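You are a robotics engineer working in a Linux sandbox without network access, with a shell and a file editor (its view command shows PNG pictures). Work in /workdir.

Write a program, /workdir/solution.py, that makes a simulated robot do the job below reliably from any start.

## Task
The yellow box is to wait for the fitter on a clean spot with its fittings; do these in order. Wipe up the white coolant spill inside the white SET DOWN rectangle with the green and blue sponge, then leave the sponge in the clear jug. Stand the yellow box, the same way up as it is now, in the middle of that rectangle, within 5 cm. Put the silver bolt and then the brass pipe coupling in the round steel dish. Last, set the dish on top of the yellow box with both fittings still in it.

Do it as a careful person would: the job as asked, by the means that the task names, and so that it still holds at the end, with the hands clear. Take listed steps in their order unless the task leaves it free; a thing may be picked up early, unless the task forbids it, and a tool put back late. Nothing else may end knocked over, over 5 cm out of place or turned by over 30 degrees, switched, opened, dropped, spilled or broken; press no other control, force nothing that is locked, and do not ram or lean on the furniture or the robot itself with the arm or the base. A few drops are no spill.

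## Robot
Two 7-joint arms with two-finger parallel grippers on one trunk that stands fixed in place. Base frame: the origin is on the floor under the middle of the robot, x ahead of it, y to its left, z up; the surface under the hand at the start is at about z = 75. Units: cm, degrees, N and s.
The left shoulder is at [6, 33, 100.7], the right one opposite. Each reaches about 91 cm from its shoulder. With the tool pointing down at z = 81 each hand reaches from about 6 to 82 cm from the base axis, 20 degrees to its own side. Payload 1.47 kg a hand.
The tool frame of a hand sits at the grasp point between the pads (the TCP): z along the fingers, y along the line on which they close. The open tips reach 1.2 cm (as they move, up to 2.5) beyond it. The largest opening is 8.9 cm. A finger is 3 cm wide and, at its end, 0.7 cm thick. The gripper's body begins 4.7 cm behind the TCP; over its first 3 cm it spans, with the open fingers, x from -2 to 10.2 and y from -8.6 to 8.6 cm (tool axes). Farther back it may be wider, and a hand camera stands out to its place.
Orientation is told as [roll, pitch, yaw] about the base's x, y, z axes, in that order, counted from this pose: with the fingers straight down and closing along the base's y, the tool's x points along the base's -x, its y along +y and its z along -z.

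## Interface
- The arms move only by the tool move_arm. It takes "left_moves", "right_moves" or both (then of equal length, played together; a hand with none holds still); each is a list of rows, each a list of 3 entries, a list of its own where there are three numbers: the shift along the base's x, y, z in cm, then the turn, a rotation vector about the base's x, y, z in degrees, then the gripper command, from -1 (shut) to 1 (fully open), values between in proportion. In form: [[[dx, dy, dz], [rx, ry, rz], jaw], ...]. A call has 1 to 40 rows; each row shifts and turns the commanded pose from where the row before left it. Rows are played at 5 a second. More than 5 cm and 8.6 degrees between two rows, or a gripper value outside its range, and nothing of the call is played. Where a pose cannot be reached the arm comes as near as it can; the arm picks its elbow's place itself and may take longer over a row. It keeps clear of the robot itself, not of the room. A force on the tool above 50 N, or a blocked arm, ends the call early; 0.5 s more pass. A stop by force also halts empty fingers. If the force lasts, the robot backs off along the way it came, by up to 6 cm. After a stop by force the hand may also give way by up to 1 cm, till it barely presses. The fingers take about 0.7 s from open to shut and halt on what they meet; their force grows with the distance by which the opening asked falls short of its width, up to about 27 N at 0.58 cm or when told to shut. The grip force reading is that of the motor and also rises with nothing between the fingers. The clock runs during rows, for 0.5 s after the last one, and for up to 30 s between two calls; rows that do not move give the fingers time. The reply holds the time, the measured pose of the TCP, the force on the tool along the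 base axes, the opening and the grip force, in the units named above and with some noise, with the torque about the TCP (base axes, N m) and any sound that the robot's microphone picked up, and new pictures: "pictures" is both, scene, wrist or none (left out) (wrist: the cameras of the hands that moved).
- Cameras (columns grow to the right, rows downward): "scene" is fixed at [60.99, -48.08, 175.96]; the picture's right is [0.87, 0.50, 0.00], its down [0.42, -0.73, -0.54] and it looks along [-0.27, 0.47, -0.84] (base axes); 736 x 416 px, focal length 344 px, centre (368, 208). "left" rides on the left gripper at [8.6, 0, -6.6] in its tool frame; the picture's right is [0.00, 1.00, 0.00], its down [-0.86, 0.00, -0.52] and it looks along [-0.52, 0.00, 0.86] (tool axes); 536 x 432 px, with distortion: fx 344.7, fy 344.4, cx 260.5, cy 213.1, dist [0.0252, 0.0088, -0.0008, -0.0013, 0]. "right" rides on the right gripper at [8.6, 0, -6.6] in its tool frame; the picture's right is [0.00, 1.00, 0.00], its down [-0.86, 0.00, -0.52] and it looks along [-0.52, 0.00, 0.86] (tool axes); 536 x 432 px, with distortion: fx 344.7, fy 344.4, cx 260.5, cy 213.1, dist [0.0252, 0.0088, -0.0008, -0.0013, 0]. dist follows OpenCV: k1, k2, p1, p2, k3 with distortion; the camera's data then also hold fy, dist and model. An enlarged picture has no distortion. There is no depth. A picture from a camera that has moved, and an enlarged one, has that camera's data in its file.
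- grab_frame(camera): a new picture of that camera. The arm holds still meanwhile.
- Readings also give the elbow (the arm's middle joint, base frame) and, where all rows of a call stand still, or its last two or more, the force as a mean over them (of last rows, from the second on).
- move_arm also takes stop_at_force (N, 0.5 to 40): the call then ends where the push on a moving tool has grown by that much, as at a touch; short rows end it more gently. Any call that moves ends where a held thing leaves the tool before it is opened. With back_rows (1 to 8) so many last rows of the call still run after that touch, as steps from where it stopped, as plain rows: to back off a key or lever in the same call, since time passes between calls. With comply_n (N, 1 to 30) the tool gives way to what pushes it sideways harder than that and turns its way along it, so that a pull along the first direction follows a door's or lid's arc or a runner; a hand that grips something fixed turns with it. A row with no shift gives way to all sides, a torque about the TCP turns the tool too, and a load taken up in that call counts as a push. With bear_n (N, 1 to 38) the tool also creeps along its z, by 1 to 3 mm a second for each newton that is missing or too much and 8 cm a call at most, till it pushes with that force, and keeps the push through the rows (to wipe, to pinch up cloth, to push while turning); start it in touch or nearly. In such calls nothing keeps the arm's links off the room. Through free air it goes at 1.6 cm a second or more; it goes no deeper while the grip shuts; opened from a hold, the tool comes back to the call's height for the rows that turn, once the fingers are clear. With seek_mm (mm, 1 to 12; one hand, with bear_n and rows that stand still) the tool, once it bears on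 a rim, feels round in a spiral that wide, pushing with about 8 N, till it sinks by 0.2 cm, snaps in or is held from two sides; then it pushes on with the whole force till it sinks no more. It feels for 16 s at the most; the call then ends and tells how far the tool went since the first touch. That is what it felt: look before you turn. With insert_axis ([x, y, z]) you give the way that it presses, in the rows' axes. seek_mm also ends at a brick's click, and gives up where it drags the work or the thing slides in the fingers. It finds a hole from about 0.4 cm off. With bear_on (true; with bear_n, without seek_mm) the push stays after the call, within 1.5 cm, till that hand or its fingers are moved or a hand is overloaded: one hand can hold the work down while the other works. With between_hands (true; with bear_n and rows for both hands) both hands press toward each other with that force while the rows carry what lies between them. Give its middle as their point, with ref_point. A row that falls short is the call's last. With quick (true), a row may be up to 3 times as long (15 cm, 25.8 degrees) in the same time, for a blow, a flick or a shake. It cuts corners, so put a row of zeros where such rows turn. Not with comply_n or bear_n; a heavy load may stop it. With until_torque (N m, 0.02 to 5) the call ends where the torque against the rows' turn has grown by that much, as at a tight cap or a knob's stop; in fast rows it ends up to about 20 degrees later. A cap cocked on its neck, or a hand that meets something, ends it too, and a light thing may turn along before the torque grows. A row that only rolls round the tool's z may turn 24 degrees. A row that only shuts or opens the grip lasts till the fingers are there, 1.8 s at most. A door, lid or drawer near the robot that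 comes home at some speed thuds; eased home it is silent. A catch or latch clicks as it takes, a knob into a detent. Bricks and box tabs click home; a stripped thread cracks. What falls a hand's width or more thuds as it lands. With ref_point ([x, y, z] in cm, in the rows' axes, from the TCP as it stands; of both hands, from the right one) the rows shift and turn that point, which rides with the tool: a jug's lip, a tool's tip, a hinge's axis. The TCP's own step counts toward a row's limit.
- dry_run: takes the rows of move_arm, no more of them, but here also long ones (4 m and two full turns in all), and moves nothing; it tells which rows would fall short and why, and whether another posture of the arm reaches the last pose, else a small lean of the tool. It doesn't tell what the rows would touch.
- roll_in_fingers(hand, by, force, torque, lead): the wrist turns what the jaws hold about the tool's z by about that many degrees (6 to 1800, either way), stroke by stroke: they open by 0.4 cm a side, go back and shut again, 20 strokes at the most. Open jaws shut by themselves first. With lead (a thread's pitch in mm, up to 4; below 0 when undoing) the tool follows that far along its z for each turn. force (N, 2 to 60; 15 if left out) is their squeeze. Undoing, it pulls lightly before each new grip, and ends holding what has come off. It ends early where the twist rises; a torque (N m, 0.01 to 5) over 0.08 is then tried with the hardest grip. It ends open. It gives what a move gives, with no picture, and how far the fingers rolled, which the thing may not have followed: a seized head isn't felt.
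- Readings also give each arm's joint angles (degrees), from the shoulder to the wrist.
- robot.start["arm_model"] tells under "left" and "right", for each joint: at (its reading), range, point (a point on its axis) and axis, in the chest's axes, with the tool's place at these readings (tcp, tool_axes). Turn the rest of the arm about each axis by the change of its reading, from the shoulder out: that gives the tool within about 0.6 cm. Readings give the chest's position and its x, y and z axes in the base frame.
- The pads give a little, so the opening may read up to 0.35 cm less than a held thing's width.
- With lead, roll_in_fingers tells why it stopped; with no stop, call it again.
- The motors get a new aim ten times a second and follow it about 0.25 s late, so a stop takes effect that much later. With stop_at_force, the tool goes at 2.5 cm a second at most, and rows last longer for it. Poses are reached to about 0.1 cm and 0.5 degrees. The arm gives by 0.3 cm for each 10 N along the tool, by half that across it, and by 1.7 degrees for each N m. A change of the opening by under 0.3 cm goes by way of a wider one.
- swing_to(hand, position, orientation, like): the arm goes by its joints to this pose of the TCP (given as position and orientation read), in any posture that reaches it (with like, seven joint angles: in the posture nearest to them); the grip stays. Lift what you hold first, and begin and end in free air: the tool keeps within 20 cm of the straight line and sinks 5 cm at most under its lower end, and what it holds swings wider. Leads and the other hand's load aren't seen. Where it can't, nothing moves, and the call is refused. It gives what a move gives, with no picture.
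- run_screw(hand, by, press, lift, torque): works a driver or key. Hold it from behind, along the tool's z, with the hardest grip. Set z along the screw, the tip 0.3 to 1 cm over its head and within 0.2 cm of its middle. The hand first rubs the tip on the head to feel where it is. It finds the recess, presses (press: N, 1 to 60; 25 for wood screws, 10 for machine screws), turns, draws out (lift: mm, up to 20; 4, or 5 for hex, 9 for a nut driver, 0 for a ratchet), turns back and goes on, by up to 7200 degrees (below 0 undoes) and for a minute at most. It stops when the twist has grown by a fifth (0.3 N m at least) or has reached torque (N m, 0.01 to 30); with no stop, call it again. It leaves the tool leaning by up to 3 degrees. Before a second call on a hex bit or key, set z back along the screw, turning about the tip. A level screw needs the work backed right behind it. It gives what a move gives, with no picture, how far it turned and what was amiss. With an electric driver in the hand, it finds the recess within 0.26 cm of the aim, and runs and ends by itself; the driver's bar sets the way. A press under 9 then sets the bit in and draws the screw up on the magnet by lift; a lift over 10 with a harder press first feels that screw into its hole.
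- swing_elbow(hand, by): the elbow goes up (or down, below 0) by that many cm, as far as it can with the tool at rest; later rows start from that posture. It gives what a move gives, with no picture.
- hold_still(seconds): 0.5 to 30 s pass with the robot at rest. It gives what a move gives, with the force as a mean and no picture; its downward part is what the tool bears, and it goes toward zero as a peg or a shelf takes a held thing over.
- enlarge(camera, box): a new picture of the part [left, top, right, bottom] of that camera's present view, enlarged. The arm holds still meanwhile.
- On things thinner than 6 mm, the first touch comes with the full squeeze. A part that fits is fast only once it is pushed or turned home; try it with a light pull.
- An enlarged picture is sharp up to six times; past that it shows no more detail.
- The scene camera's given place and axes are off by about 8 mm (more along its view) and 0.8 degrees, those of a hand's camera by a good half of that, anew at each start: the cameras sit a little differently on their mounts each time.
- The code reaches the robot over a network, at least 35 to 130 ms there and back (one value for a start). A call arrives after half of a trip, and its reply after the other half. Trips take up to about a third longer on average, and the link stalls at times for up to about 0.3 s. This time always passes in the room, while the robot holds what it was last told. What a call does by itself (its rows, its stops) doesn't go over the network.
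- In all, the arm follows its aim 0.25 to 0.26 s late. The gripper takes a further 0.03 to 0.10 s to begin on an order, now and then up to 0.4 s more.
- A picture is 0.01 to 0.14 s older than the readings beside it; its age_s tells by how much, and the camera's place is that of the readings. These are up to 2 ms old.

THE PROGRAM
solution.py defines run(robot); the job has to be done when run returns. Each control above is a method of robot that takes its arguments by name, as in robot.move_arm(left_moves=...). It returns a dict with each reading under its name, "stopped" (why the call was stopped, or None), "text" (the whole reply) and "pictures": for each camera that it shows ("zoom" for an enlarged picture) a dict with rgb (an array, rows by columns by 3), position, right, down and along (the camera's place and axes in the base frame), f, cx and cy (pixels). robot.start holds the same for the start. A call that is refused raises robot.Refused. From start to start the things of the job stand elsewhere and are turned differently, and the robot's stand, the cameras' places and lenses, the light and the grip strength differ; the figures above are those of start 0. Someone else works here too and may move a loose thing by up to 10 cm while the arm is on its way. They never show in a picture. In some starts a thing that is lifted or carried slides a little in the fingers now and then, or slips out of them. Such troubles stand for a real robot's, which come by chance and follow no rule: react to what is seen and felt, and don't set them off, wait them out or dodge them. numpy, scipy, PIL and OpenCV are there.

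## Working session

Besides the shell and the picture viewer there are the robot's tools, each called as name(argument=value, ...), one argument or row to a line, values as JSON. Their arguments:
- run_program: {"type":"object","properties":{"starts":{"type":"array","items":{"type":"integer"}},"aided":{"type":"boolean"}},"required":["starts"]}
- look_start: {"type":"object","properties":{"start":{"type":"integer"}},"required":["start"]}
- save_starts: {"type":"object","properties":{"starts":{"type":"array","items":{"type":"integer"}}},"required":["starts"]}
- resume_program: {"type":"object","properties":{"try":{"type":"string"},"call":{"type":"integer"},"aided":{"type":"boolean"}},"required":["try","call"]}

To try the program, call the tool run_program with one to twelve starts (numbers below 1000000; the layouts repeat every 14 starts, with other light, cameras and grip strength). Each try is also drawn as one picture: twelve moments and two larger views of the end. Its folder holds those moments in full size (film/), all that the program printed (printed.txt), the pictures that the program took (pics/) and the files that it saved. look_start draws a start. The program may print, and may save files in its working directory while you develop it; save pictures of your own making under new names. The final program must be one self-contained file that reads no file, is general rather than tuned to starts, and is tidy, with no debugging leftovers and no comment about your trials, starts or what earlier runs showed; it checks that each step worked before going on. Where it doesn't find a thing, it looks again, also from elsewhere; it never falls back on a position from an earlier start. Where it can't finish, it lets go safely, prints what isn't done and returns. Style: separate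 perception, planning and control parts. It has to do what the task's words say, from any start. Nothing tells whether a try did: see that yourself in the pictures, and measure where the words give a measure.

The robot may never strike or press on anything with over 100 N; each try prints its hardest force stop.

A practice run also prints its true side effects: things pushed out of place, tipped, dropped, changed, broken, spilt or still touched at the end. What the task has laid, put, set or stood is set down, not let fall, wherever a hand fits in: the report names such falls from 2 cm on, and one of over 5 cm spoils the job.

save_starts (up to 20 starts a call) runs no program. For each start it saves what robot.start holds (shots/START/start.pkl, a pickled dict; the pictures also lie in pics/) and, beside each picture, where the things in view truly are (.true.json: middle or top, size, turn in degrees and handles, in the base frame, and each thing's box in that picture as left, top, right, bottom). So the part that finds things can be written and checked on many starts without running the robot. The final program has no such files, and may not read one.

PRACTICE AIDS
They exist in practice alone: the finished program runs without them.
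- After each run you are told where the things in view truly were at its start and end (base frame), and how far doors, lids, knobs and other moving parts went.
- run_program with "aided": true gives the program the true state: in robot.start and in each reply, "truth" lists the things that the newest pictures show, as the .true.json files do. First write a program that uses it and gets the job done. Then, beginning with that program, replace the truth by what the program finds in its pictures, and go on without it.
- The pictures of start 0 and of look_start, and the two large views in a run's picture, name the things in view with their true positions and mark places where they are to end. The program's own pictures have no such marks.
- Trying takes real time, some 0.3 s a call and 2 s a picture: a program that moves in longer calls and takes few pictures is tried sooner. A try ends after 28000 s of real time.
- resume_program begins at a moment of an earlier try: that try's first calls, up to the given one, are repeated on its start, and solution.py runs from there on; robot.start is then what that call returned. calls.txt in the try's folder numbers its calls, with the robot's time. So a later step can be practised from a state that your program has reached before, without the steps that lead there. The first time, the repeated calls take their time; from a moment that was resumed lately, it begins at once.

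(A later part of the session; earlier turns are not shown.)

```bash
cd /workdir; ls -la . src dev; wc -l src/*.py; cat dev/mk.sh; cat src/00_head.py src/10_geometry.py
```

```text
.:
total 64
drwxr-xr-x 10 agent agent  4096 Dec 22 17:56 .
drwxr-xr-x 22 root  root   4096 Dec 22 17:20 ..
drwxr-xr-x  2 agent agent  4096 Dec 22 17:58 __pycache__
drwxr-xr-x  2 agent agent  4096 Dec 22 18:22 dev
drwxr-xr-x  2 agent agent  4096 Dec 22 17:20 pics
drwxr-xr-x 20 agent agent  4096 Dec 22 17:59 runs
drwxr-xr-x 22 agent agent  4096 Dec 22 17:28 shots
-rw-r--r--  1 agent agent 21288 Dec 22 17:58 solution.py
drwxr-xr-x  2 agent agent  4096 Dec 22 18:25 src
drwxr-xr-x  3 agent agent  4096 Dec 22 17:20 start0
drwxr-xr-x  2 agent agent  4096 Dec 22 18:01 v

dev:
total 96
drwxr-xr-x  2 agent agent  4096 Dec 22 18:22 .
drwxr-xr-x 10 agent agent  4096 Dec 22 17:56 ..
-rw-r--r--  1 agent agent  1221 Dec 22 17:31 e1.py
-rw-r--r--  1 agent agent  1573 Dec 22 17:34 e2.py
-rw-r--r--  1 agent agent  2045 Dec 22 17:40 e3.py
-rw-r--r--  1 agent agent  1424 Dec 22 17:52 e4.py
-rw-r--r--  1 agent agent   893 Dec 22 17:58 e5.py
-rw-r--r--  1 agent agent  1281 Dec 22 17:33 grid.py
-rw-r--r--  1 agent agent  2481 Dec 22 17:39 kin.py
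-rw-r--r--  1 agent agent 32164 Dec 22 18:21 layouts.pkl
-rw-r--r--  1 agent agent   291 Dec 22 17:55 load.py
-rwxr-xr-x  1 agent agent   155 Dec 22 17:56 mk.sh
-rw-r--r--  1 agent agent   506 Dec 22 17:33 mont.py
-rw-r--r--  1 agent agent  1742 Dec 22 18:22 plantest.py
-rw-r--r--  1 agent agent  2425 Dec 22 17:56 spy.py
-rw-r--r--  1 agent agent  3130 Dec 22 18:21 surv.py
-rw-r--r--  1 agent agent  3065 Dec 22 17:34 xlib.py

src:
total 88
drwxr-xr-x  2 agent agent  4096 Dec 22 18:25 .
drwxr-xr-x 10 agent agent  4096 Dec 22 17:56 ..
-rw-r--r--  1 agent agent  2599 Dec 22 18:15 00_head.py
-rw-r--r--  1 agent agent  6098 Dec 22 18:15 10_geometry.py
-rw-r--r--  1 agent agent  5978 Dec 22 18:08 20_views.py
-rw-r--r--  1 agent agent  5154 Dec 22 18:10 21_area.py
-rw-r--r--  1 agent agent  8071 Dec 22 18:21 22_things.py
-rw-r--r--  1 agent agent  6052 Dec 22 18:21 23_scene.py
-rw-r--r--  1 agent agent  8655 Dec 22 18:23 30_paths.py
-rw-r--r--  1 agent agent  7219 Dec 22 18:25 40_errands.py
-rw-r--r--  1 agent agent 10033 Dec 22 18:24 41_task.py
-rw-r--r--  1 agent agent  3079 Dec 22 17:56 50_control.py
   58 src/00_head.py
  174 src/10_geometry.py
  124 src/20_views.py
   95 src/21_area.py
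  140 src/22_things.py
  129 src/23_scene.py
  167 src/30_paths.py
  168 src/40_errands.py
  201 src/41_task.py
   74 src/50_control.py
 1330 total
#!/bin/bash
# mk.sh [extra files]: builds solution.py
cd /workdir; cat src/*.py "$@" > solution.py; python3 -m py_compile solution.py && wc -l solution.py
"""Clean the SET DOWN area, stand the yellow box on it and put the dish with its fittings on top.

The parts are, in order: the things' dimensions, geometry, perception, planning, control and the job.
Lengths are in cm, forces in N and angles in degrees, in the robot's base frame unless told otherwise.
"""
import itertools
from dataclasses import dataclass, replace
from functools import cached_property

import cv2
import numpy as np
from scipy import ndimage, optimize
from scipy.spatial.transform import Rotation

# ======================================================================================================
# Dimensions
# ======================================================================================================

BENCH_Z = 75.0
AREA_SIZE = (21.6, 42.0)                    # outside of the SET DOWN tape
TAPE_WIDTH = 0.8
LABEL = ((-9.1, -7.2), (-5.9, 7.2))         # corners of the lettered label, from the middle of the area

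# Length, width and height. The box is open at its own -x; the jug's handle is at its own +x.
SIZE = {"sponge": (9.6, 6.6, 3.2), "box": (15.6, 25.0, 21.6), "jug": (12.0, 12.0, 14.5), "dish": (15.0, 15.0, 4.2),
        "bolt": (5.8, 1.2, 1.4), "coupling": (5.2, 2.9, 2.7)}
FITTINGS = ("bolt", "coupling")
RINGS = {"jug": ((4.15, 0.0), (4.95, 0.0), (5.9, 14.5)), "dish": ((6.3, 1.2), (7.5, 4.0))}     # radius and height
JUG_HANDLE = ((5.5, -1.2, 3.0), (10.3, 1.2, 13.2))
JUG_SPOUT = ((-7.2, -1.5, 11.0), (-5.0, 1.5, 14.5))
JUG_EDGES = (((6.3, -1.2), (9.5, -1.2), 13.0), ((6.3, 1.2), (9.5, 1.2), 13.0), ((9.8, -0.9), (9.8, 0.9), 12.6),
             ((-7.0, -0.8), (-4.6, -3.8), 14.5), ((-7.0, 0.8), (-4.6, 3.8), 14.5))      # two ends and the height
DISH_WALL_SLOPE = 20.0
DISH_FLOOR = 0.2                            # its thickness
BOX_LIP_X = -6.3                            # free edge of the top sheet
BOX_MASS_X = 2.2                            # centre of mass

# The bench and its fixed equipment, as (low corner, high corner) from the middle of the SET DOWN area.
WORKTOP = ((-35.5, -75.0), (12.0, 35.0))
EQUIPMENT = {
    "fixtures": ((12.3, -60.0, 0.0), (45.0, 24.0, 11.0)),
    "control box": ((-5.0, 24.5, 0.0), (35.0, 38.0, 10.5)),
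    "left fence": ((-60.0, 43.0, -75.0), (60.0, 80.0, 150.0)),
    "right fence": ((-60.0, -120.0, -75.0), (60.0, -82.0, 150.0)),
    "machine": ((30.0, -110.0, 0.0), (90.0, 80.0, 150.0)),
}

HANDS = ("left", "right")
FULL_GAP = 8.88


class Setback(Exception):
    """A step didn't work out; it is worth looking again and repeating it."""


class GiveUp(Exception):
    """A step can't be done."""


# ======================================================================================================
# Geometry
# ======================================================================================================

UP = np.array([0.0, 0.0, 1.0])
FINGERS_DOWN = np.diag([-1.0, 1.0, -1.0])
SPHERE_POINTS = np.array([np.array(way) / np.linalg.norm(way) for way in itertools.product((-1, 0, 1), repeat=3)
                          if any(way)])


def turn(axis, angle):
    """Rotation matrix about one of the axes "x", "y" and "z"."""
    c, s = np.cos(np.radians(angle)), np.sin(np.radians(angle))
    return np.array({"x": [[1, 0, 0], [0, c, -s], [0, s, c]],
                     "y": [[c, 0, s], [0, 1, 0], [-s, 0, c]],
                     "z": [[c, -s, 0], [s, c, 0], [0, 0, 1]]}[axis], float)


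def direction(heading):
    """Level unit vector."""
    return turn("z", heading)[:, 0]


def heading_of(vector):
    return float(np.degrees(np.arctan2(vector[1], vector[0])))


def wrap(angle, period=360.0):
    return (angle + period / 2) % period - period / 2


def level_distance(a, b):
    return float(np.hypot(a[0] - b[0], a[1] - b[1]))


def tool_axes(heading, pitch=0.0, roll=0.0):
    """Tool pointing down with its camera looking along the heading; pitch raises the camera's side."""
    return turn("z", heading) @ FINGERS_DOWN @ turn("y", pitch) @ turn("x", roll)


@dataclass(frozen=True, eq=False)
class Pose:
    p: np.ndarray
    R: np.ndarray

    @staticmethod
    def upright(point, yaw=0.0):
        return Pose(np.array(point, float), turn("z", yaw))

    @property
    def yaw(self):
        return heading_of(self.R[:, 0])

    def __matmul__(self, other):
        return Pose(self.p + self.R @ other.p, self.R @ other.R)

    def inverse(self):
        return Pose(-self.R.T @ self.p, self.R.T)

    def to_world(self, points):
        return np.asarray(points, float) @ self.R.T + self.p

    def to_local(self, points):
        return (np.asarray(points, float) - self.p) @ self.R

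    def shifted(self, shift):
        return Pose(self.p + shift, self.R)

    def raised(self, height):
        return self.shifted(height * UP)

    def at_height(self, z):
        return self.raised(z - self.p[2])

    def backed(self, distance):
        """This tool pose, drawn back along the fingers."""
        return self.shifted(-distance * self.R[:, 2])


def leg(start, goal, step=4.5, long_way=False, turn_step=8.0):
    """Evenly spaced poses after start, up to goal; long_way rolls the other way round about the fingers."""
    normal = np.cross(start.R[:, 2], goal.R[:, 2])
    sine = np.linalg.norm(normal)
    swing = normal * np.arctan2(sine, start.R[:, 2] @ goal.R[:, 2]) / max(sine, 1e-9)
    roll = heading_of(((Rotation.from_rotvec(swing).as_matrix() @ start.R).T @ goal.R)[:, 0])
    if long_way:
        roll -= np.copysign(360.0, roll)
    count = max(np.linalg.norm(goal.p - start.p) / step,
                np.hypot(np.degrees(np.linalg.norm(swing)), roll) / turn_step)
    count = int(np.ceil(count - 1e-3))
    if count == 0:
        return []
    parts = np.arange(1, count + 1) / count
    swings = Rotation.from_rotvec(parts[:, None] * swing).as_matrix()
    return [Pose(start.p + part * (goal.p - start.p), swung @ start.R @ turn("z", part * roll))
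            for part, swung in zip(parts, swings)]


def polyline(corners, step=4.5):
    """Poses along straight legs through the corners, without the first."""
    return [pose for a, b in zip(corners, corners[1:]) for pose in leg(a, b, step)]


def corners_between(low, high):
    return np.array(list(itertools.product(*zip(low, high))), float)


def standing(size):
    """The low and the high corner of a cuboid that stands on its own origin."""
    return np.array(size) * (-0.5, -0.5, 0.0), np.array(size) * (0.5, 0.5, 1.0)


def circle_points(radius, height, count=20):
    return np.array([radius * direction(angle) + height * UP for angle in np.arange(count) * 360.0 / count])


@dataclass(frozen=True, eq=False)
class Block:
    """A cuboid between two corners in the frame of a pose."""
    pose: Pose
    low: tuple
    high: tuple

    def distance(self, points):
        local = self.pose.to_local(points)
        out = np.maximum(self.low - local, local - self.high)
        return np.linalg.norm(np.maximum(out, 0.0), axis=-1) + np.minimum(out.max(axis=-1), 0.0)

    def hull(self, margin=0.0):
        return self.pose.to_world(corners_between(np.subtract(self.low, margin), np.add(self.high, margin)))

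    def surface(self):
        sides = [np.linspace(a, b, int((b - a) / 3.0) + 2) for a, b in zip(self.low, self.high)]
        points = np.array(list(itertools.product(*sides)))
        return self.pose.to_world(points[np.any((points == self.low) | (points == self.high), axis=1)])


@dataclass(frozen=True, eq=False)
class Drum:
    """An upright cylinder."""
    foot: np.ndarray
    radius: float
    height: float

    def distance(self, points):
        offset = points - self.foot
        side, top = np.hypot(offset[..., 0], offset[..., 1]) - self.radius, offset[..., 2] - self.height
        return np.hypot(np.maximum(side, 0.0), np.maximum(top, 0.0)) + np.minimum(np.maximum(side, top), 0.0)

    def hull(self, margin=0.0):
        return self.foot + np.vstack([circle_points(self.radius + margin, z) for z in (0.0, self.height + margin)])

    def surface(self):
        return np.vstack([self.hull(), self.foot + circle_points(self.radius / 2, 0.0)])


@dataclass(frozen=True, eq=False)
class Balls:
    """A body made of balls (x, y, z, radius)."""
    balls: np.ndarray

    def distance(self, points):
        apart = np.linalg.norm(points[..., None, :] - self.balls[:, :3], axis=-1)
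        return (apart - self.balls[:, 3]).min(axis=-1)


def place_balls(pose, balls):
    return np.column_stack([pose.to_world(balls[:, :3]), balls[:, 3]])


def clearance(balls, bodies):
    """The narrowest gap between the balls (..., n, 4) and the bodies."""
    return np.min([(body.distance(balls[..., :3]) - balls[..., 3]).min(axis=-1) for body in bodies], axis=0)
```

```bash
cd /workdir; cat src/20_views.py src/21_area.py
```

```text
# ======================================================================================================
# Perception: pictures and their top-down maps
# ======================================================================================================

NO_CORRECTION = Pose(np.zeros(3), np.eye(3))


@dataclass(frozen=True, eq=False)
class View:
    """An undistorted picture. Its camera's axes are right, down and along; seen is where the robot isn't."""
    hand: str
    rgb: np.ndarray
    lens: np.ndarray
    camera: Pose
    seen: np.ndarray

    @staticmethod
    def of(hand, picture, correction=NO_CORRECTION):
        lens = np.array([[picture["f"], 0.0, picture["cx"]], [0.0, picture.get("fy", picture["f"]), picture["cy"]],
                         [0.0, 0.0, 1.0]])
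        size, distortion = picture["rgb"].shape[1::-1], np.array(picture.get("dist", np.zeros(5)))
        source = cv2.initUndistortRectifyMap(lens, distortion, None, lens, size, cv2.CV_32FC2)[0]
        rgb = cv2.remap(picture["rgb"].astype(np.float32), source, None, cv2.INTER_LINEAR, borderMode=cv2.BORDER_REPLICATE)
        seen = np.all((source > 2) & (source < np.array(size) - 3), axis=2).astype(np.uint8)
        axes = Rotation.from_matrix(np.column_stack([picture[axis] for axis in ("right", "down", "along")]))
        return View(hand, rgb, lens, Pose(np.array(picture["position"], float), axes.as_matrix()) @ correction, seen)

    def corrected(self, correction):
        return replace(self, camera=self.camera @ correction)

    def without(self, bodies):
        """This view, blind to what lies in line with the convex bodies, which are given as points."""
        seen = self.seen.copy()
        for points in bodies:
            depth = self.camera.to_local(points)[:, 2:] - 1.0
            front = depth[:, 0] > 0
            if front.any():
                part = depth[front, None] / (depth[front, None] - depth[~front])
                cut = points[front, None] + part * (points[~front] - points[front, None])
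                pixels = self.project(np.vstack([points[front], cut.reshape(-1, 3)]))
                cv2.fillConvexPoly(seen, cv2.convexHull(pixels.astype(np.int32)), 0)
        return replace(self, seen=seen)

    def without_balls(self, balls):
        apart = np.linalg.norm(balls[:, :3] - self.camera.p, axis=1) > balls[:, 3] + 2.0
        return self.without([ball[:3] + (ball[3] + 0.6) * SPHERE_POINTS for ball in balls[apart]])

    def project(self, points):
        pixels = self.camera.to_local(points) @ self.lens.T
        return pixels[..., :2] / np.maximum(pixels[..., 2:], 0.1)

    def on_plane(self, pixels, z):
        """The points at that height which the pixels show."""
        rays = np.insert(np.asarray(pixels, float), 2, 1.0, axis=-1) @ np.linalg.inv(self.lens).T @ self.camera.R.T
        return self.camera.p + rays * (z - self.camera.p[2]) / np.minimum(rays[..., 2:], -1e-3)

    def sample(self, image, points):
        """The image's values at a 2D array of points, and whether these are seen."""
        pixels = self.project(points).astype(np.float32)
        return (cv2.remap(image, pixels, None, cv2.INTER_LINEAR, borderMode=cv2.BORDER_REPLICATE),
                cv2.remap(self.seen, pixels, None, cv2.INTER_NEAREST) > 0)

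    @cached_property
    def light(self):
        """Logarithm of the brightness, so that differences are contrasts."""
        return np.log(self.rgb.mean(axis=2) + 12.0)

    @cached_property
    def tints(self):
        """Logarithms of green over red and of blue over red, both zero on the grey that fills most of the picture."""
        red, green, blue = np.log(cv2.GaussianBlur(self.rgb, (0, 0), 0.8) + 12.0).transpose(2, 0, 1)
        green, blue = green - red, blue - red
        grey = (self.seen > 0) & (np.abs(green) < 0.2) & (np.abs(blue) < 0.35)
        return tuple(tint - (np.median(tint[grey]) if grey.any() else 0.0) for tint in (green, blue))


@dataclass(frozen=True, eq=False)
class Chart:
    """A level grid round a pose; its columns go along the pose's x, its rows along y."""
    pose: Pose
    size: tuple
    cell: float

    @cached_property
    def local(self):
        xs, ys = (self.cell * np.arange(-n, n + 1) for n in np.ceil(np.array(self.size) / 2 / self.cell))
        return np.dstack([*np.meshgrid(xs, ys), np.zeros((len(ys), len(xs)))])

    def points(self, height=0.0):
        return self.pose.raised(height).to_world(self.local)

    def cells(self, length):
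        """The odd number of cells that spans the length."""
        return 2 * int(round(length / self.cell / 2)) + 1

    def stencil(self, radius):
        """The x and y of a square of cells that reaches as far as the radius."""
        steps = self.cell * np.arange(-np.ceil(radius / self.cell), np.ceil(radius / self.cell) + 1)
        return np.meshgrid(steps, steps)

    def peak(self, scores):
        """The place of the highest score, to a part of a cell."""
        row, column = np.unravel_index(np.argmax(scores), scores.shape)
        shift = np.zeros(3)
        for axis, line in enumerate((scores[row, max(column - 1, 0):column + 2], scores[max(row - 1, 0):row + 2, column])):
            if len(line) == 3:
                shift[axis] = (line[2] - line[0]) / (2 * (2 * line[1] - line[0] - line[2]) + 1e-9)
        return self.pose.to_world(self.local[row, column] + self.cell * shift)


def correlate(image, kernel):
    return cv2.filter2D(image.astype(np.float32), -1, kernel.astype(np.float32), borderType=cv2.BORDER_CONSTANT)


def mean_under(kernel, values, weights, least=0.5):
    """Weighted mean of the values under the kernel at each cell; it fades where little has any weight."""
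    return correlate(values * weights, kernel) / np.maximum(correlate(weights, kernel), least * kernel.sum())


def brighter_than_around(image, cells):
    disc = cv2.getStructuringElement(cv2.MORPH_ELLIPSE, (cells, cells))
    return cv2.morphologyEx(image, cv2.MORPH_TOPHAT, disc)


# ======================================================================================================
# Perception: the SET DOWN area, the cameras' true places and the spill
# ======================================================================================================

TAPE_HALF = (np.array(AREA_SIZE) - TAPE_WIDTH) / 2


def find_area(views):
    """The rough pose of the tape rectangle, or None."""
    chart = Chart(Pose.upright((55.0, 0.0, BENCH_Z)), (110.0, 150.0), 0.4)
    lines = []
    for view in views:
        light, seen = view.sample(view.light, chart.points())
        lines.append(np.clip(brighter_than_around(light, chart.cells(2.5)) / 0.3, 0.0, 1.0) * seen)
    lines = np.max(lines, axis=0)
    x, y = chart.stencil(np.hypot(*TAPE_HALF) + 3.0)
    found = []
    for yaw in np.arange(-30.0, 31.0, 2.5):
        (c, s, _) = direction(yaw)
        off = np.abs(np.maximum(np.abs(c * x + s * y) - TAPE_HALF[0], np.abs(c * y - s * x) - TAPE_HALF[1]))
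        on, beside = off < 0.4, (off > 1.3) & (off < 2.5)
        scores = correlate(lines, on / on.sum() - beside / beside.sum())
        found.append((scores.max(), Pose.upright(chart.peak(scores), yaw)))
    score, area = max(found, key=lambda pair: pair[0])
    return area if score > 0.4 else None


def tape_pixels(view, area):
    """Pixels on the middle line of the tape, and the outward normal of the side that each lies on."""
    across = np.arange(-2.6, 2.61, 0.05)
    pixels, normals = [], []
    for axis, sign in itertools.product((0, 1), (-1.0, 1.0)):
        normal, tangent = sign * np.eye(3)[axis], np.eye(3)[1 - axis]
        along = np.arange(2.5 - TAPE_HALF[1 - axis], TAPE_HALF[1 - axis] - 2.4, 1.0)
        points = area.to_world(along[:, None, None] * tangent + (TAPE_HALF[axis] + across)[:, None] * normal)
        light, seen = view.sample(view.light, points)
        light = np.exp(light)
        middle, side = round(TAPE_WIDTH / 0.05), round(0.8 * TAPE_WIDTH / 0.05)
        ridge = ndimage.uniform_filter1d(light, middle + 1)
        flanks = np.maximum(np.roll(light, side, axis=1), np.roll(light, -side, axis=1))
        for row in np.flatnonzero(seen.all(axis=1)):
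            top = side + np.argmax(ridge[row, side:-side] / flanks[row, side:-side])
            profile = light[row, top - side:top + side + 1]
            if ridge[row, top] > 1.3 * flanks[row, top] and abs(np.log(profile[0] / profile[-1])) < 0.2:
                weights = np.maximum(profile - (profile.max() + 2 * flanks[row, top]) / 3, 0.0)
                pixels.append(view.project(weights @ points[row, top - side:top + side + 1] / weights.sum()))
                normals.append(normal)
    return np.reshape(pixels, (-1, 2)), np.reshape(normals, (-1, 3))


def fit_area(views, area):
    """The area's exact pose, and for each hand how its camera really sits, from the tape in all views."""
    marks = [tape_pixels(view, area) for view in views]

    def unpack(values):
        corrections = {hand: Pose(part[:3], Rotation.from_rotvec(part[3:], degrees=True).as_matrix())
                       for hand, part in zip(HANDS, values[3:].reshape(2, 6))}
        return Pose.upright((*values[:2], BENCH_Z), values[2]), corrections

    def misfit(values):
        pose, corrections = unpack(values)
        errors = [values[3:] * 0.4]
        for view, (pixels, normals) in zip(views, marks):
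            points = pose.to_local(view.corrected(corrections[view.hand]).on_plane(pixels, BENCH_Z))
            errors.append((points * normals).sum(axis=1) - np.abs(normals[:, :2]) @ TAPE_HALF)
        return np.concatenate(errors)

    start = np.concatenate([area.p[:2], [area.yaw], np.zeros(12)])
    return unpack(optimize.least_squares(misfit, start, loss="soft_l1", f_scale=0.2).x)


def area_markings(area, margin=0.35):
    """The tape's four sides and the label, each as the corners of a flat body."""
    x, y = TAPE_HALF
    spans = [((-x, side * y), (x, side * y)) for side in (-1, 1)] + [((side * x, -y), (side * x, y)) for side in (-1, 1)]
    spans = [(np.subtract(low, TAPE_WIDTH / 2), np.add(high, TAPE_WIDTH / 2)) for low, high in spans] + [LABEL]
    return [area.to_world(corners_between((*np.subtract(low, margin), 0.0), (*np.add(high, margin), 0.0)))
            for low, high in spans]


def find_spill(views, area):
    """Points of the area that are white in all views which see them, and the share of the area that is seen."""
    chart = Chart(area, tuple(2 * TAPE_HALF), 0.2)
    white, count = True, 0
    for view in views:
        light, seen = view.without(area_markings(area, 0.25)).sample(view.light, chart.points())
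        if seen.mean() > 0.55:
            light = np.where(seen, light, np.median(light[seen]))
            stands_out = np.minimum(brighter_than_around(light, chart.cells(14.0)), light - np.median(light[seen]))
            white, count = white & ((stands_out > 0.35) | ~seen), count + seen
    known = np.broadcast_to(count, chart.local.shape[:2]) >= 2
    white = cv2.morphologyEx((white & known).astype(np.uint8), cv2.MORPH_OPEN, np.ones((3, 3), np.uint8))
    return chart.points()[white > 0], float(known.mean())
```

```bash
cd /workdir; cat src/22_things.py src/23_scene.py
```

```text
# ======================================================================================================
# Perception: the things
# ======================================================================================================

def edge_field(view, chart, height):
    """How much of an edge there is at each cell, as the cosine and sine of twice its normal's angle."""
    light, seen = view.sample(view.light, chart.points(height))
    along_y, along_x = np.gradient(light, chart.cell)
    scale = seen / (along_x ** 2 + along_y ** 2 + 0.2 ** 2)
    return np.array([(along_x ** 2 - along_y ** 2) * scale, 2 * along_x * along_y * scale, seen])


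def find_round(name, views, chart):
    """The pose of the jug or the dish by its circular edges, and how well these match."""
    x, y = chart.stencil(SIZE[name][0] / 2 + 1.0)
    twice = 2 * np.arctan2(y, x)
    match = weight = 0.0
    for radius, height in RINGS[name]:
        band = np.exp(-0.5 * ((np.hypot(x, y) - radius) / 0.14) ** 2)
        band /= band.sum()
        cosine, sine, seen = sum(edge_field(view, chart, height) for view in views)
        match = match + correlate(cosine, band * np.cos(twice)) + correlate(sine, band * np.sin(twice))
        weight = weight + correlate(seen, band)
    scores = match / (np.maximum(weight, 0.8 * len(RINGS[name])) + 0.3)
    return Pose.upright(chart.peak(scores)), float(scores.max())


def turned_to_handle(jug, views):
    """The jug's pose, turned till the straight edges of its handle and spout match."""
    chart, yaws = Chart(Pose.upright(jug.p), (22.0, 22.0), 0.1), np.arange(0.0, 360.0, 2.0)
    spin, scores = np.exp(1j * np.radians(yaws))[:, None], 0.0
    for start, end, height in JUG_EDGES:
        start, end = complex(*start), complex(*end)
        cosine, sine, seen = ndimage.gaussian_filter(sum(edge_field(view, chart, height) for view in views), (0, 1, 1))
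        cells = spin * np.linspace(start, end, 30) / chart.cell + len(seen) // 2 * (1 + 1j)
        edges = ((cosine + 1j * sine) / (seen + 0.5))[np.rint(cells.imag).astype(int), np.rint(cells.real).astype(int)]
        match = -(edges / (spin * (end - start) / abs(end - start)) ** 2).real.mean(axis=1)
        scores = scores + np.sqrt(np.maximum(ndimage.gaussian_filter1d(match, 0.7, mode="wrap") + 0.05, 0.0))
    return Pose.upright(jug.p, yaws[np.argmax(scores)])


def colour_mask(name, view):
    green, blue = view.tints
    if name == "sponge":
        return green + 0.3 * blue > 0.24
    return (view.rgb[..., :2].min(axis=2) - view.rgb[..., 2] > 45) & (green - blue > 0.25)


def largest_patch(name, view, chart):
    """The largest patch of the thing's colour over the chart: its area, middle and pixels of true outline."""
    mask = (colour_mask(name, view) & (view.seen > 0)).astype(np.uint8)
    mask = cv2.morphologyEx(mask, cv2.MORPH_OPEN, np.ones((3, 3), np.uint8))
    inside = cv2.erode(view.seen, np.ones((7, 7), np.uint8))
    patches = []
    for contour in cv2.findContours(mask, cv2.RETR_EXTERNAL, cv2.CHAIN_APPROX_NONE)[0]:
        moments = cv2.moments(contour)
        if moments["m00"] < 200:
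            continue
        middle = view.on_plane(np.array([moments["m10"], moments["m01"]]) / moments["m00"], chart.pose.p[2] + SIZE[name][2] / 2)
        if np.all(np.abs(chart.pose.to_local(middle)[:2]) < np.array(chart.size) / 2):
            outline = contour[::3, 0]
            patches.append((moments["m00"] * (view.camera.to_local(middle)[2] / view.lens[0, 0]) ** 2, middle,
                            outline[inside[outline[:, 1], outline[:, 0]] > 0].astype(float)))
    return max(patches, key=lambda patch: patch[0], default=None)


def beyond_outline(view, body, pixels):
    """How far, in cm at the body's distance, the pixels lie outside the outline of a convex body."""
    hull = view.project(body)
    hull = hull[cv2.convexHull(hull.astype(np.float32), returnPoints=False).ravel()]
    normals = (np.roll(hull, -1, axis=0) - hull)[:, ::-1] * (1.0, -1.0)
    normals /= np.linalg.norm(normals, axis=1, keepdims=True)
    outside = (pixels @ normals.T - (hull * normals).sum(axis=1)).max(axis=1)
    return outside * view.camera.to_local(body.mean(axis=0))[2] / view.lens[0, 0]


def box_parts():
    """The box as convex parts: its body, and the side walls that stand out at the open side."""
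    x, y, z = np.array(SIZE["box"]) * (0.5, 0.5, 1.0)
    return [corners_between((BOX_LIP_X, -y, 0.0), (x, y, z)),
            *(corners_between((-x, side * y, 0.0), (x, side * (y - 0.2), z)) for side in (-1, 1))]


def find_cuboid(name, views, chart, size, near=None):
    """The pose of the sponge or the box by its coloured outline, and the share of that outline which fits."""
    patches = [(view, *patch) for view in views if (patch := largest_patch(name, view, chart))]
    patches = [patch for patch in patches if patch[1] > 0.15 * size[0] * size[1] and len(patch[3]) > 20]
    if not patches:
        return None, 0.0
    parts = box_parts() if name == "box" else [Block(NO_CORRECTION, *standing(size)).hull(-0.1)]

    def misfit(values, guess):
        pose = Pose.upright((*values[:2], chart.pose.p[2]), values[2])
        errors = [np.min([beyond_outline(view, pose.to_world(part), outline) for part in parts], axis=0)
                  for view, _, _, outline in patches]
        return np.concatenate([(values - guess) * (0.2, 0.2, 0.02), *errors])

    def fit(guess, loss, scale):
        return optimize.least_squares(misfit, guess, args=(np.array(guess),), loss=loss, f_scale=scale,
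                                      x_scale=(1.0, 1.0, 10.0), max_nfev=30)

    middle = max(patches, key=lambda patch: patch[1])[2]
    guesses = [(*near.p[:2], near.yaw)] if near else [(*middle[:2], yaw) for yaw in (-60.0, 0.0, 60.0)]
    rough = min((fit(guess, "soft_l1", 0.3) for guess in guesses), key=lambda result: result.cost)
    exact = fit(rough.x, "cauchy", 0.15)
    return Pose.upright((*exact.x[:2], chart.pose.p[2]), wrap(exact.x[2], 180.0)), float(np.mean(np.abs(exact.fun) < 0.4))


def find_fitting(name, views, chart, allowed):
    """The pose of the bolt (a bar of sharp detail) or the coupling (of brass) on the allowed cells, and the match."""
    length, width, height = SIZE[name]
    detail = brass = weight = 0.0
    for view in views:
        points = chart.points(height / 2)
        light, seen = view.sample(view.light, points)
        seen = seen & allowed
        detail = detail + seen * np.clip(np.hypot(*np.gradient(light, chart.cell)) - 0.25, 0.0, 0.6) / 0.6
        brass = brass + seen * np.clip((-view.sample(view.tints[1], points)[0] - 0.15) / 0.2, 0.0, 1.0)
        weight = weight + seen
    detail, brass, weight = detail / np.maximum(weight, 1), brass / np.maximum(weight, 1), np.minimum(weight, 1)
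    x, y = chart.stencil(length / 2 + 2.0)
    yaws, found = np.arange(0.0, 180.0, 10.0), []
    for yaw in yaws:
        along, across = x * direction(yaw)[0] + y * direction(yaw)[1], y * direction(yaw)[0] - x * direction(yaw)[1]
        off = np.maximum(np.abs(along) - length / 2, np.abs(across) - width / 2)
        on, beside = np.clip(0.5 - off / chart.cell, 0.0, 1.0), (off > 0.5) & (off < 1.5)
        if name == "bolt":
            halves = [mean_under(on * (side * across > 0.15), detail - brass, weight, 0.6) for side in (-1, 1)]
            scores = np.minimum(*halves) - mean_under(beside, detail, weight, 0.2)
            scores -= 0.6 * mean_under(beside & (np.abs(across) < width), detail, weight, 0.2)
        else:
            scores = mean_under(on, brass, weight, 0.6) - 0.5 * mean_under(beside, brass, weight, 0.2)
            scores *= np.minimum(mean_under(on, detail, weight, 0.2) / 0.35, 1.0)
        found.append((scores.max(), chart.peak(scores)))
    best = int(np.argmax([score for score, _ in found]))
    before, score, after = (found[(best + step) % len(yaws)][0] for step in (-1, 0, 1))
    yaw = yaws[best] + 10.0 * (after - before) / (2 * (2 * score - before - after) + 1e-9)
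    return Pose.upright(found[best][1], chart.pose.yaw + yaw), float(score)


# ======================================================================================================
# Perception: the whole scene
# ======================================================================================================

SURE = {"box": 0.55, "sponge": 0.6, "dish": 0.33, "jug": 0.25, "coupling": 0.3, "bolt": 0.42}   # least match, in search order
SPONGE_SIZES = tuple(tuple(SIZE["sponge"][i] for i in order) for order in ((0, 1, 2), (0, 2, 1), (1, 2, 0)))
HOLDERS = {"sponge": "jug", "bolt": "dish", "coupling": "dish", "dish": "box"}


@dataclass(frozen=True, eq=False)
class Thing:
    """A thing as it lies; stowed tells that it is in or on its holder."""
    name: str
    pose: Pose
    size: tuple
    stowed: bool = False

    @property
    def bodies(self):
        if self.name not in RINGS:
            return [Block(self.pose, *standing(self.size))]
        parts = (JUG_HANDLE, JUG_SPOUT) if self.name == "jug" else ()
        return [Drum(self.pose.p, self.size[0] / 2, self.size[2]), *(Block(self.pose, *part) for part in parts)]


@dataclass(frozen=True, eq=False)
class Scene:
    area: Pose
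    things: dict

    def __getitem__(self, name):
        if name not in self.things:
            raise Setback(f"the {name} isn't to be seen")
        return self.things[name]

    def with_thing(self, thing):
        return replace(self, things={**self.things, thing.name: thing})

    @property
    def equipment(self):
        return [Block(self.area, *corners) for corners in EQUIPMENT.values()]

    def bodies(self, *but):
        """The bodies of the things, but for those named."""
        return [body for name, thing in self.things.items() if name not in but for body in thing.bodies]

    def on_worktop(self, points, margin):
        """Whether the points lie over the part of the bench that has no equipment."""
        local = self.area.to_local(points)[..., :2]
        within = np.all((local > np.add(WORKTOP[0], margin)) & (local < np.subtract(WORKTOP[1], margin)), axis=-1)
        return within & (Block(self.area, *EQUIPMENT["control box"]).distance(points) > margin + 2.0)

    def worktop_chart(self):
        low, high = np.array(WORKTOP)
        return Chart(self.area @ Pose.upright((*(low + high) / 2, 0.0)), tuple(high - low), 0.2)

    def hiding(self, views, *but):
        """The views, blind to the things, but for those named."""
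        return [view.without([body.hull(0.6) for body in self.bodies(*but)]) for view in views]


def find_on_bench(name, views, scene, chart, near=None):
    """The best match for a thing that stands on the bench within the chart, as (match, thing)."""
    if name in ("box", "sponge"):
        views = views if name == "box" else [view.without(scene.things["box"].bodies[0].hull(0.3)[None]) if "box" in scene.things
                                             else view for view in views]
        sizes = [near.size] if near else SPONGE_SIZES if name == "sponge" else [SIZE[name]]
        fits = [(*find_cuboid(name, views, chart, size, near and near.pose), size) for size in sizes]
        pose, match, size = max(fits, key=lambda fit: fit[1] + 0.1 * (fit[2] == SIZE[name]))
        return match, Thing(name, pose, size)
    inside = [other for other, holder in HOLDERS.items() if holder == name]
    views = [view.without(area_markings(scene.area)) for view in scene.hiding(views, name, *inside)]
    if name in RINGS:
        pose, match = find_round(name, views, chart)
    else:
        pose, match = find_fitting(name, views, chart, scene.on_worktop(chart.points(), 0.4))
    return match, Thing(name, pose, SIZE[name])


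def find_stowed(name, views, scene):
    """The best match for a thing in or on its holder, as (match, thing)."""
    holder = scene.things.get(HOLDERS.get(name))
    if holder is None:
        return 0.0, None
    if name == "sponge":
        return share_in_jug(views, holder), Thing(name, holder.pose, (2.0, 2.0, SIZE[name][0]), True)
    if name == "dish":
        pose, match = find_round(name, views, Chart(holder.pose.raised(holder.size[2]), (30.0, 36.0), 0.15))
    else:
        chart = Chart(holder.pose.raised(DISH_FLOOR), (16.0, 16.0), 0.12)
        views = scene.hiding(views, name, "dish", *(["box"] if holder.stowed else []))
        pose, match = find_fitting(name, views, chart, np.linalg.norm(chart.local, axis=2) < 5.6)
    return match, Thing(name, pose, SIZE[name], True)


def share_in_jug(views, jug):
    """The share of the sponge's outline that lies within the jug's, in the worst of at least two views."""
    hull, chart = jug.bodies[0].hull(), Chart(jug.pose, (40.0, 40.0), 1.0)
    shares = [np.mean(beyond_outline(view, hull, patch[2]) < 0.3) for view in views
              if (patch := largest_patch("sponge", view, chart)) and len(patch[2]) > 10]
    return float(min(shares)) if len(shares) >= 2 else 0.0


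def read_scene(views, area):
    """All things that the views show for sure."""
    scene = Scene(area, {})
    for name, least in SURE.items():
        found = find_on_bench(name, views, scene, scene.worktop_chart()), find_stowed(name, views, scene)
        match, thing = max(found, key=lambda pair: pair[0])
        if match > least:
            scene = scene.with_thing(thing)
        if name == "jug":
            match, sponge = find_stowed("sponge", views, scene)
            if match > 0.9:
                scene = scene.with_thing(sponge)
    return scene


def find_again(name, views, scene):
    """The thing, if the views show it at or very near its last place; else None."""
    last = scene[name]
    span = last.size[0] + 10.0 if name not in ("box", "sponge") else 60.0
    match, thing = find_on_bench(name, views, scene, Chart(last.pose, (span, span), 0.12), last)
    if match < 0.8 * SURE[name] or level_distance(thing.pose.p, last.pose.p) > 2.0:
        return None
    turned = 0.0 if name in RINGS else wrap(thing.pose.yaw - last.pose.yaw, 180.0)
    return replace(thing, pose=Pose.upright(thing.pose.p, last.pose.yaw + turned)) if abs(turned) < 20.0 else None
```

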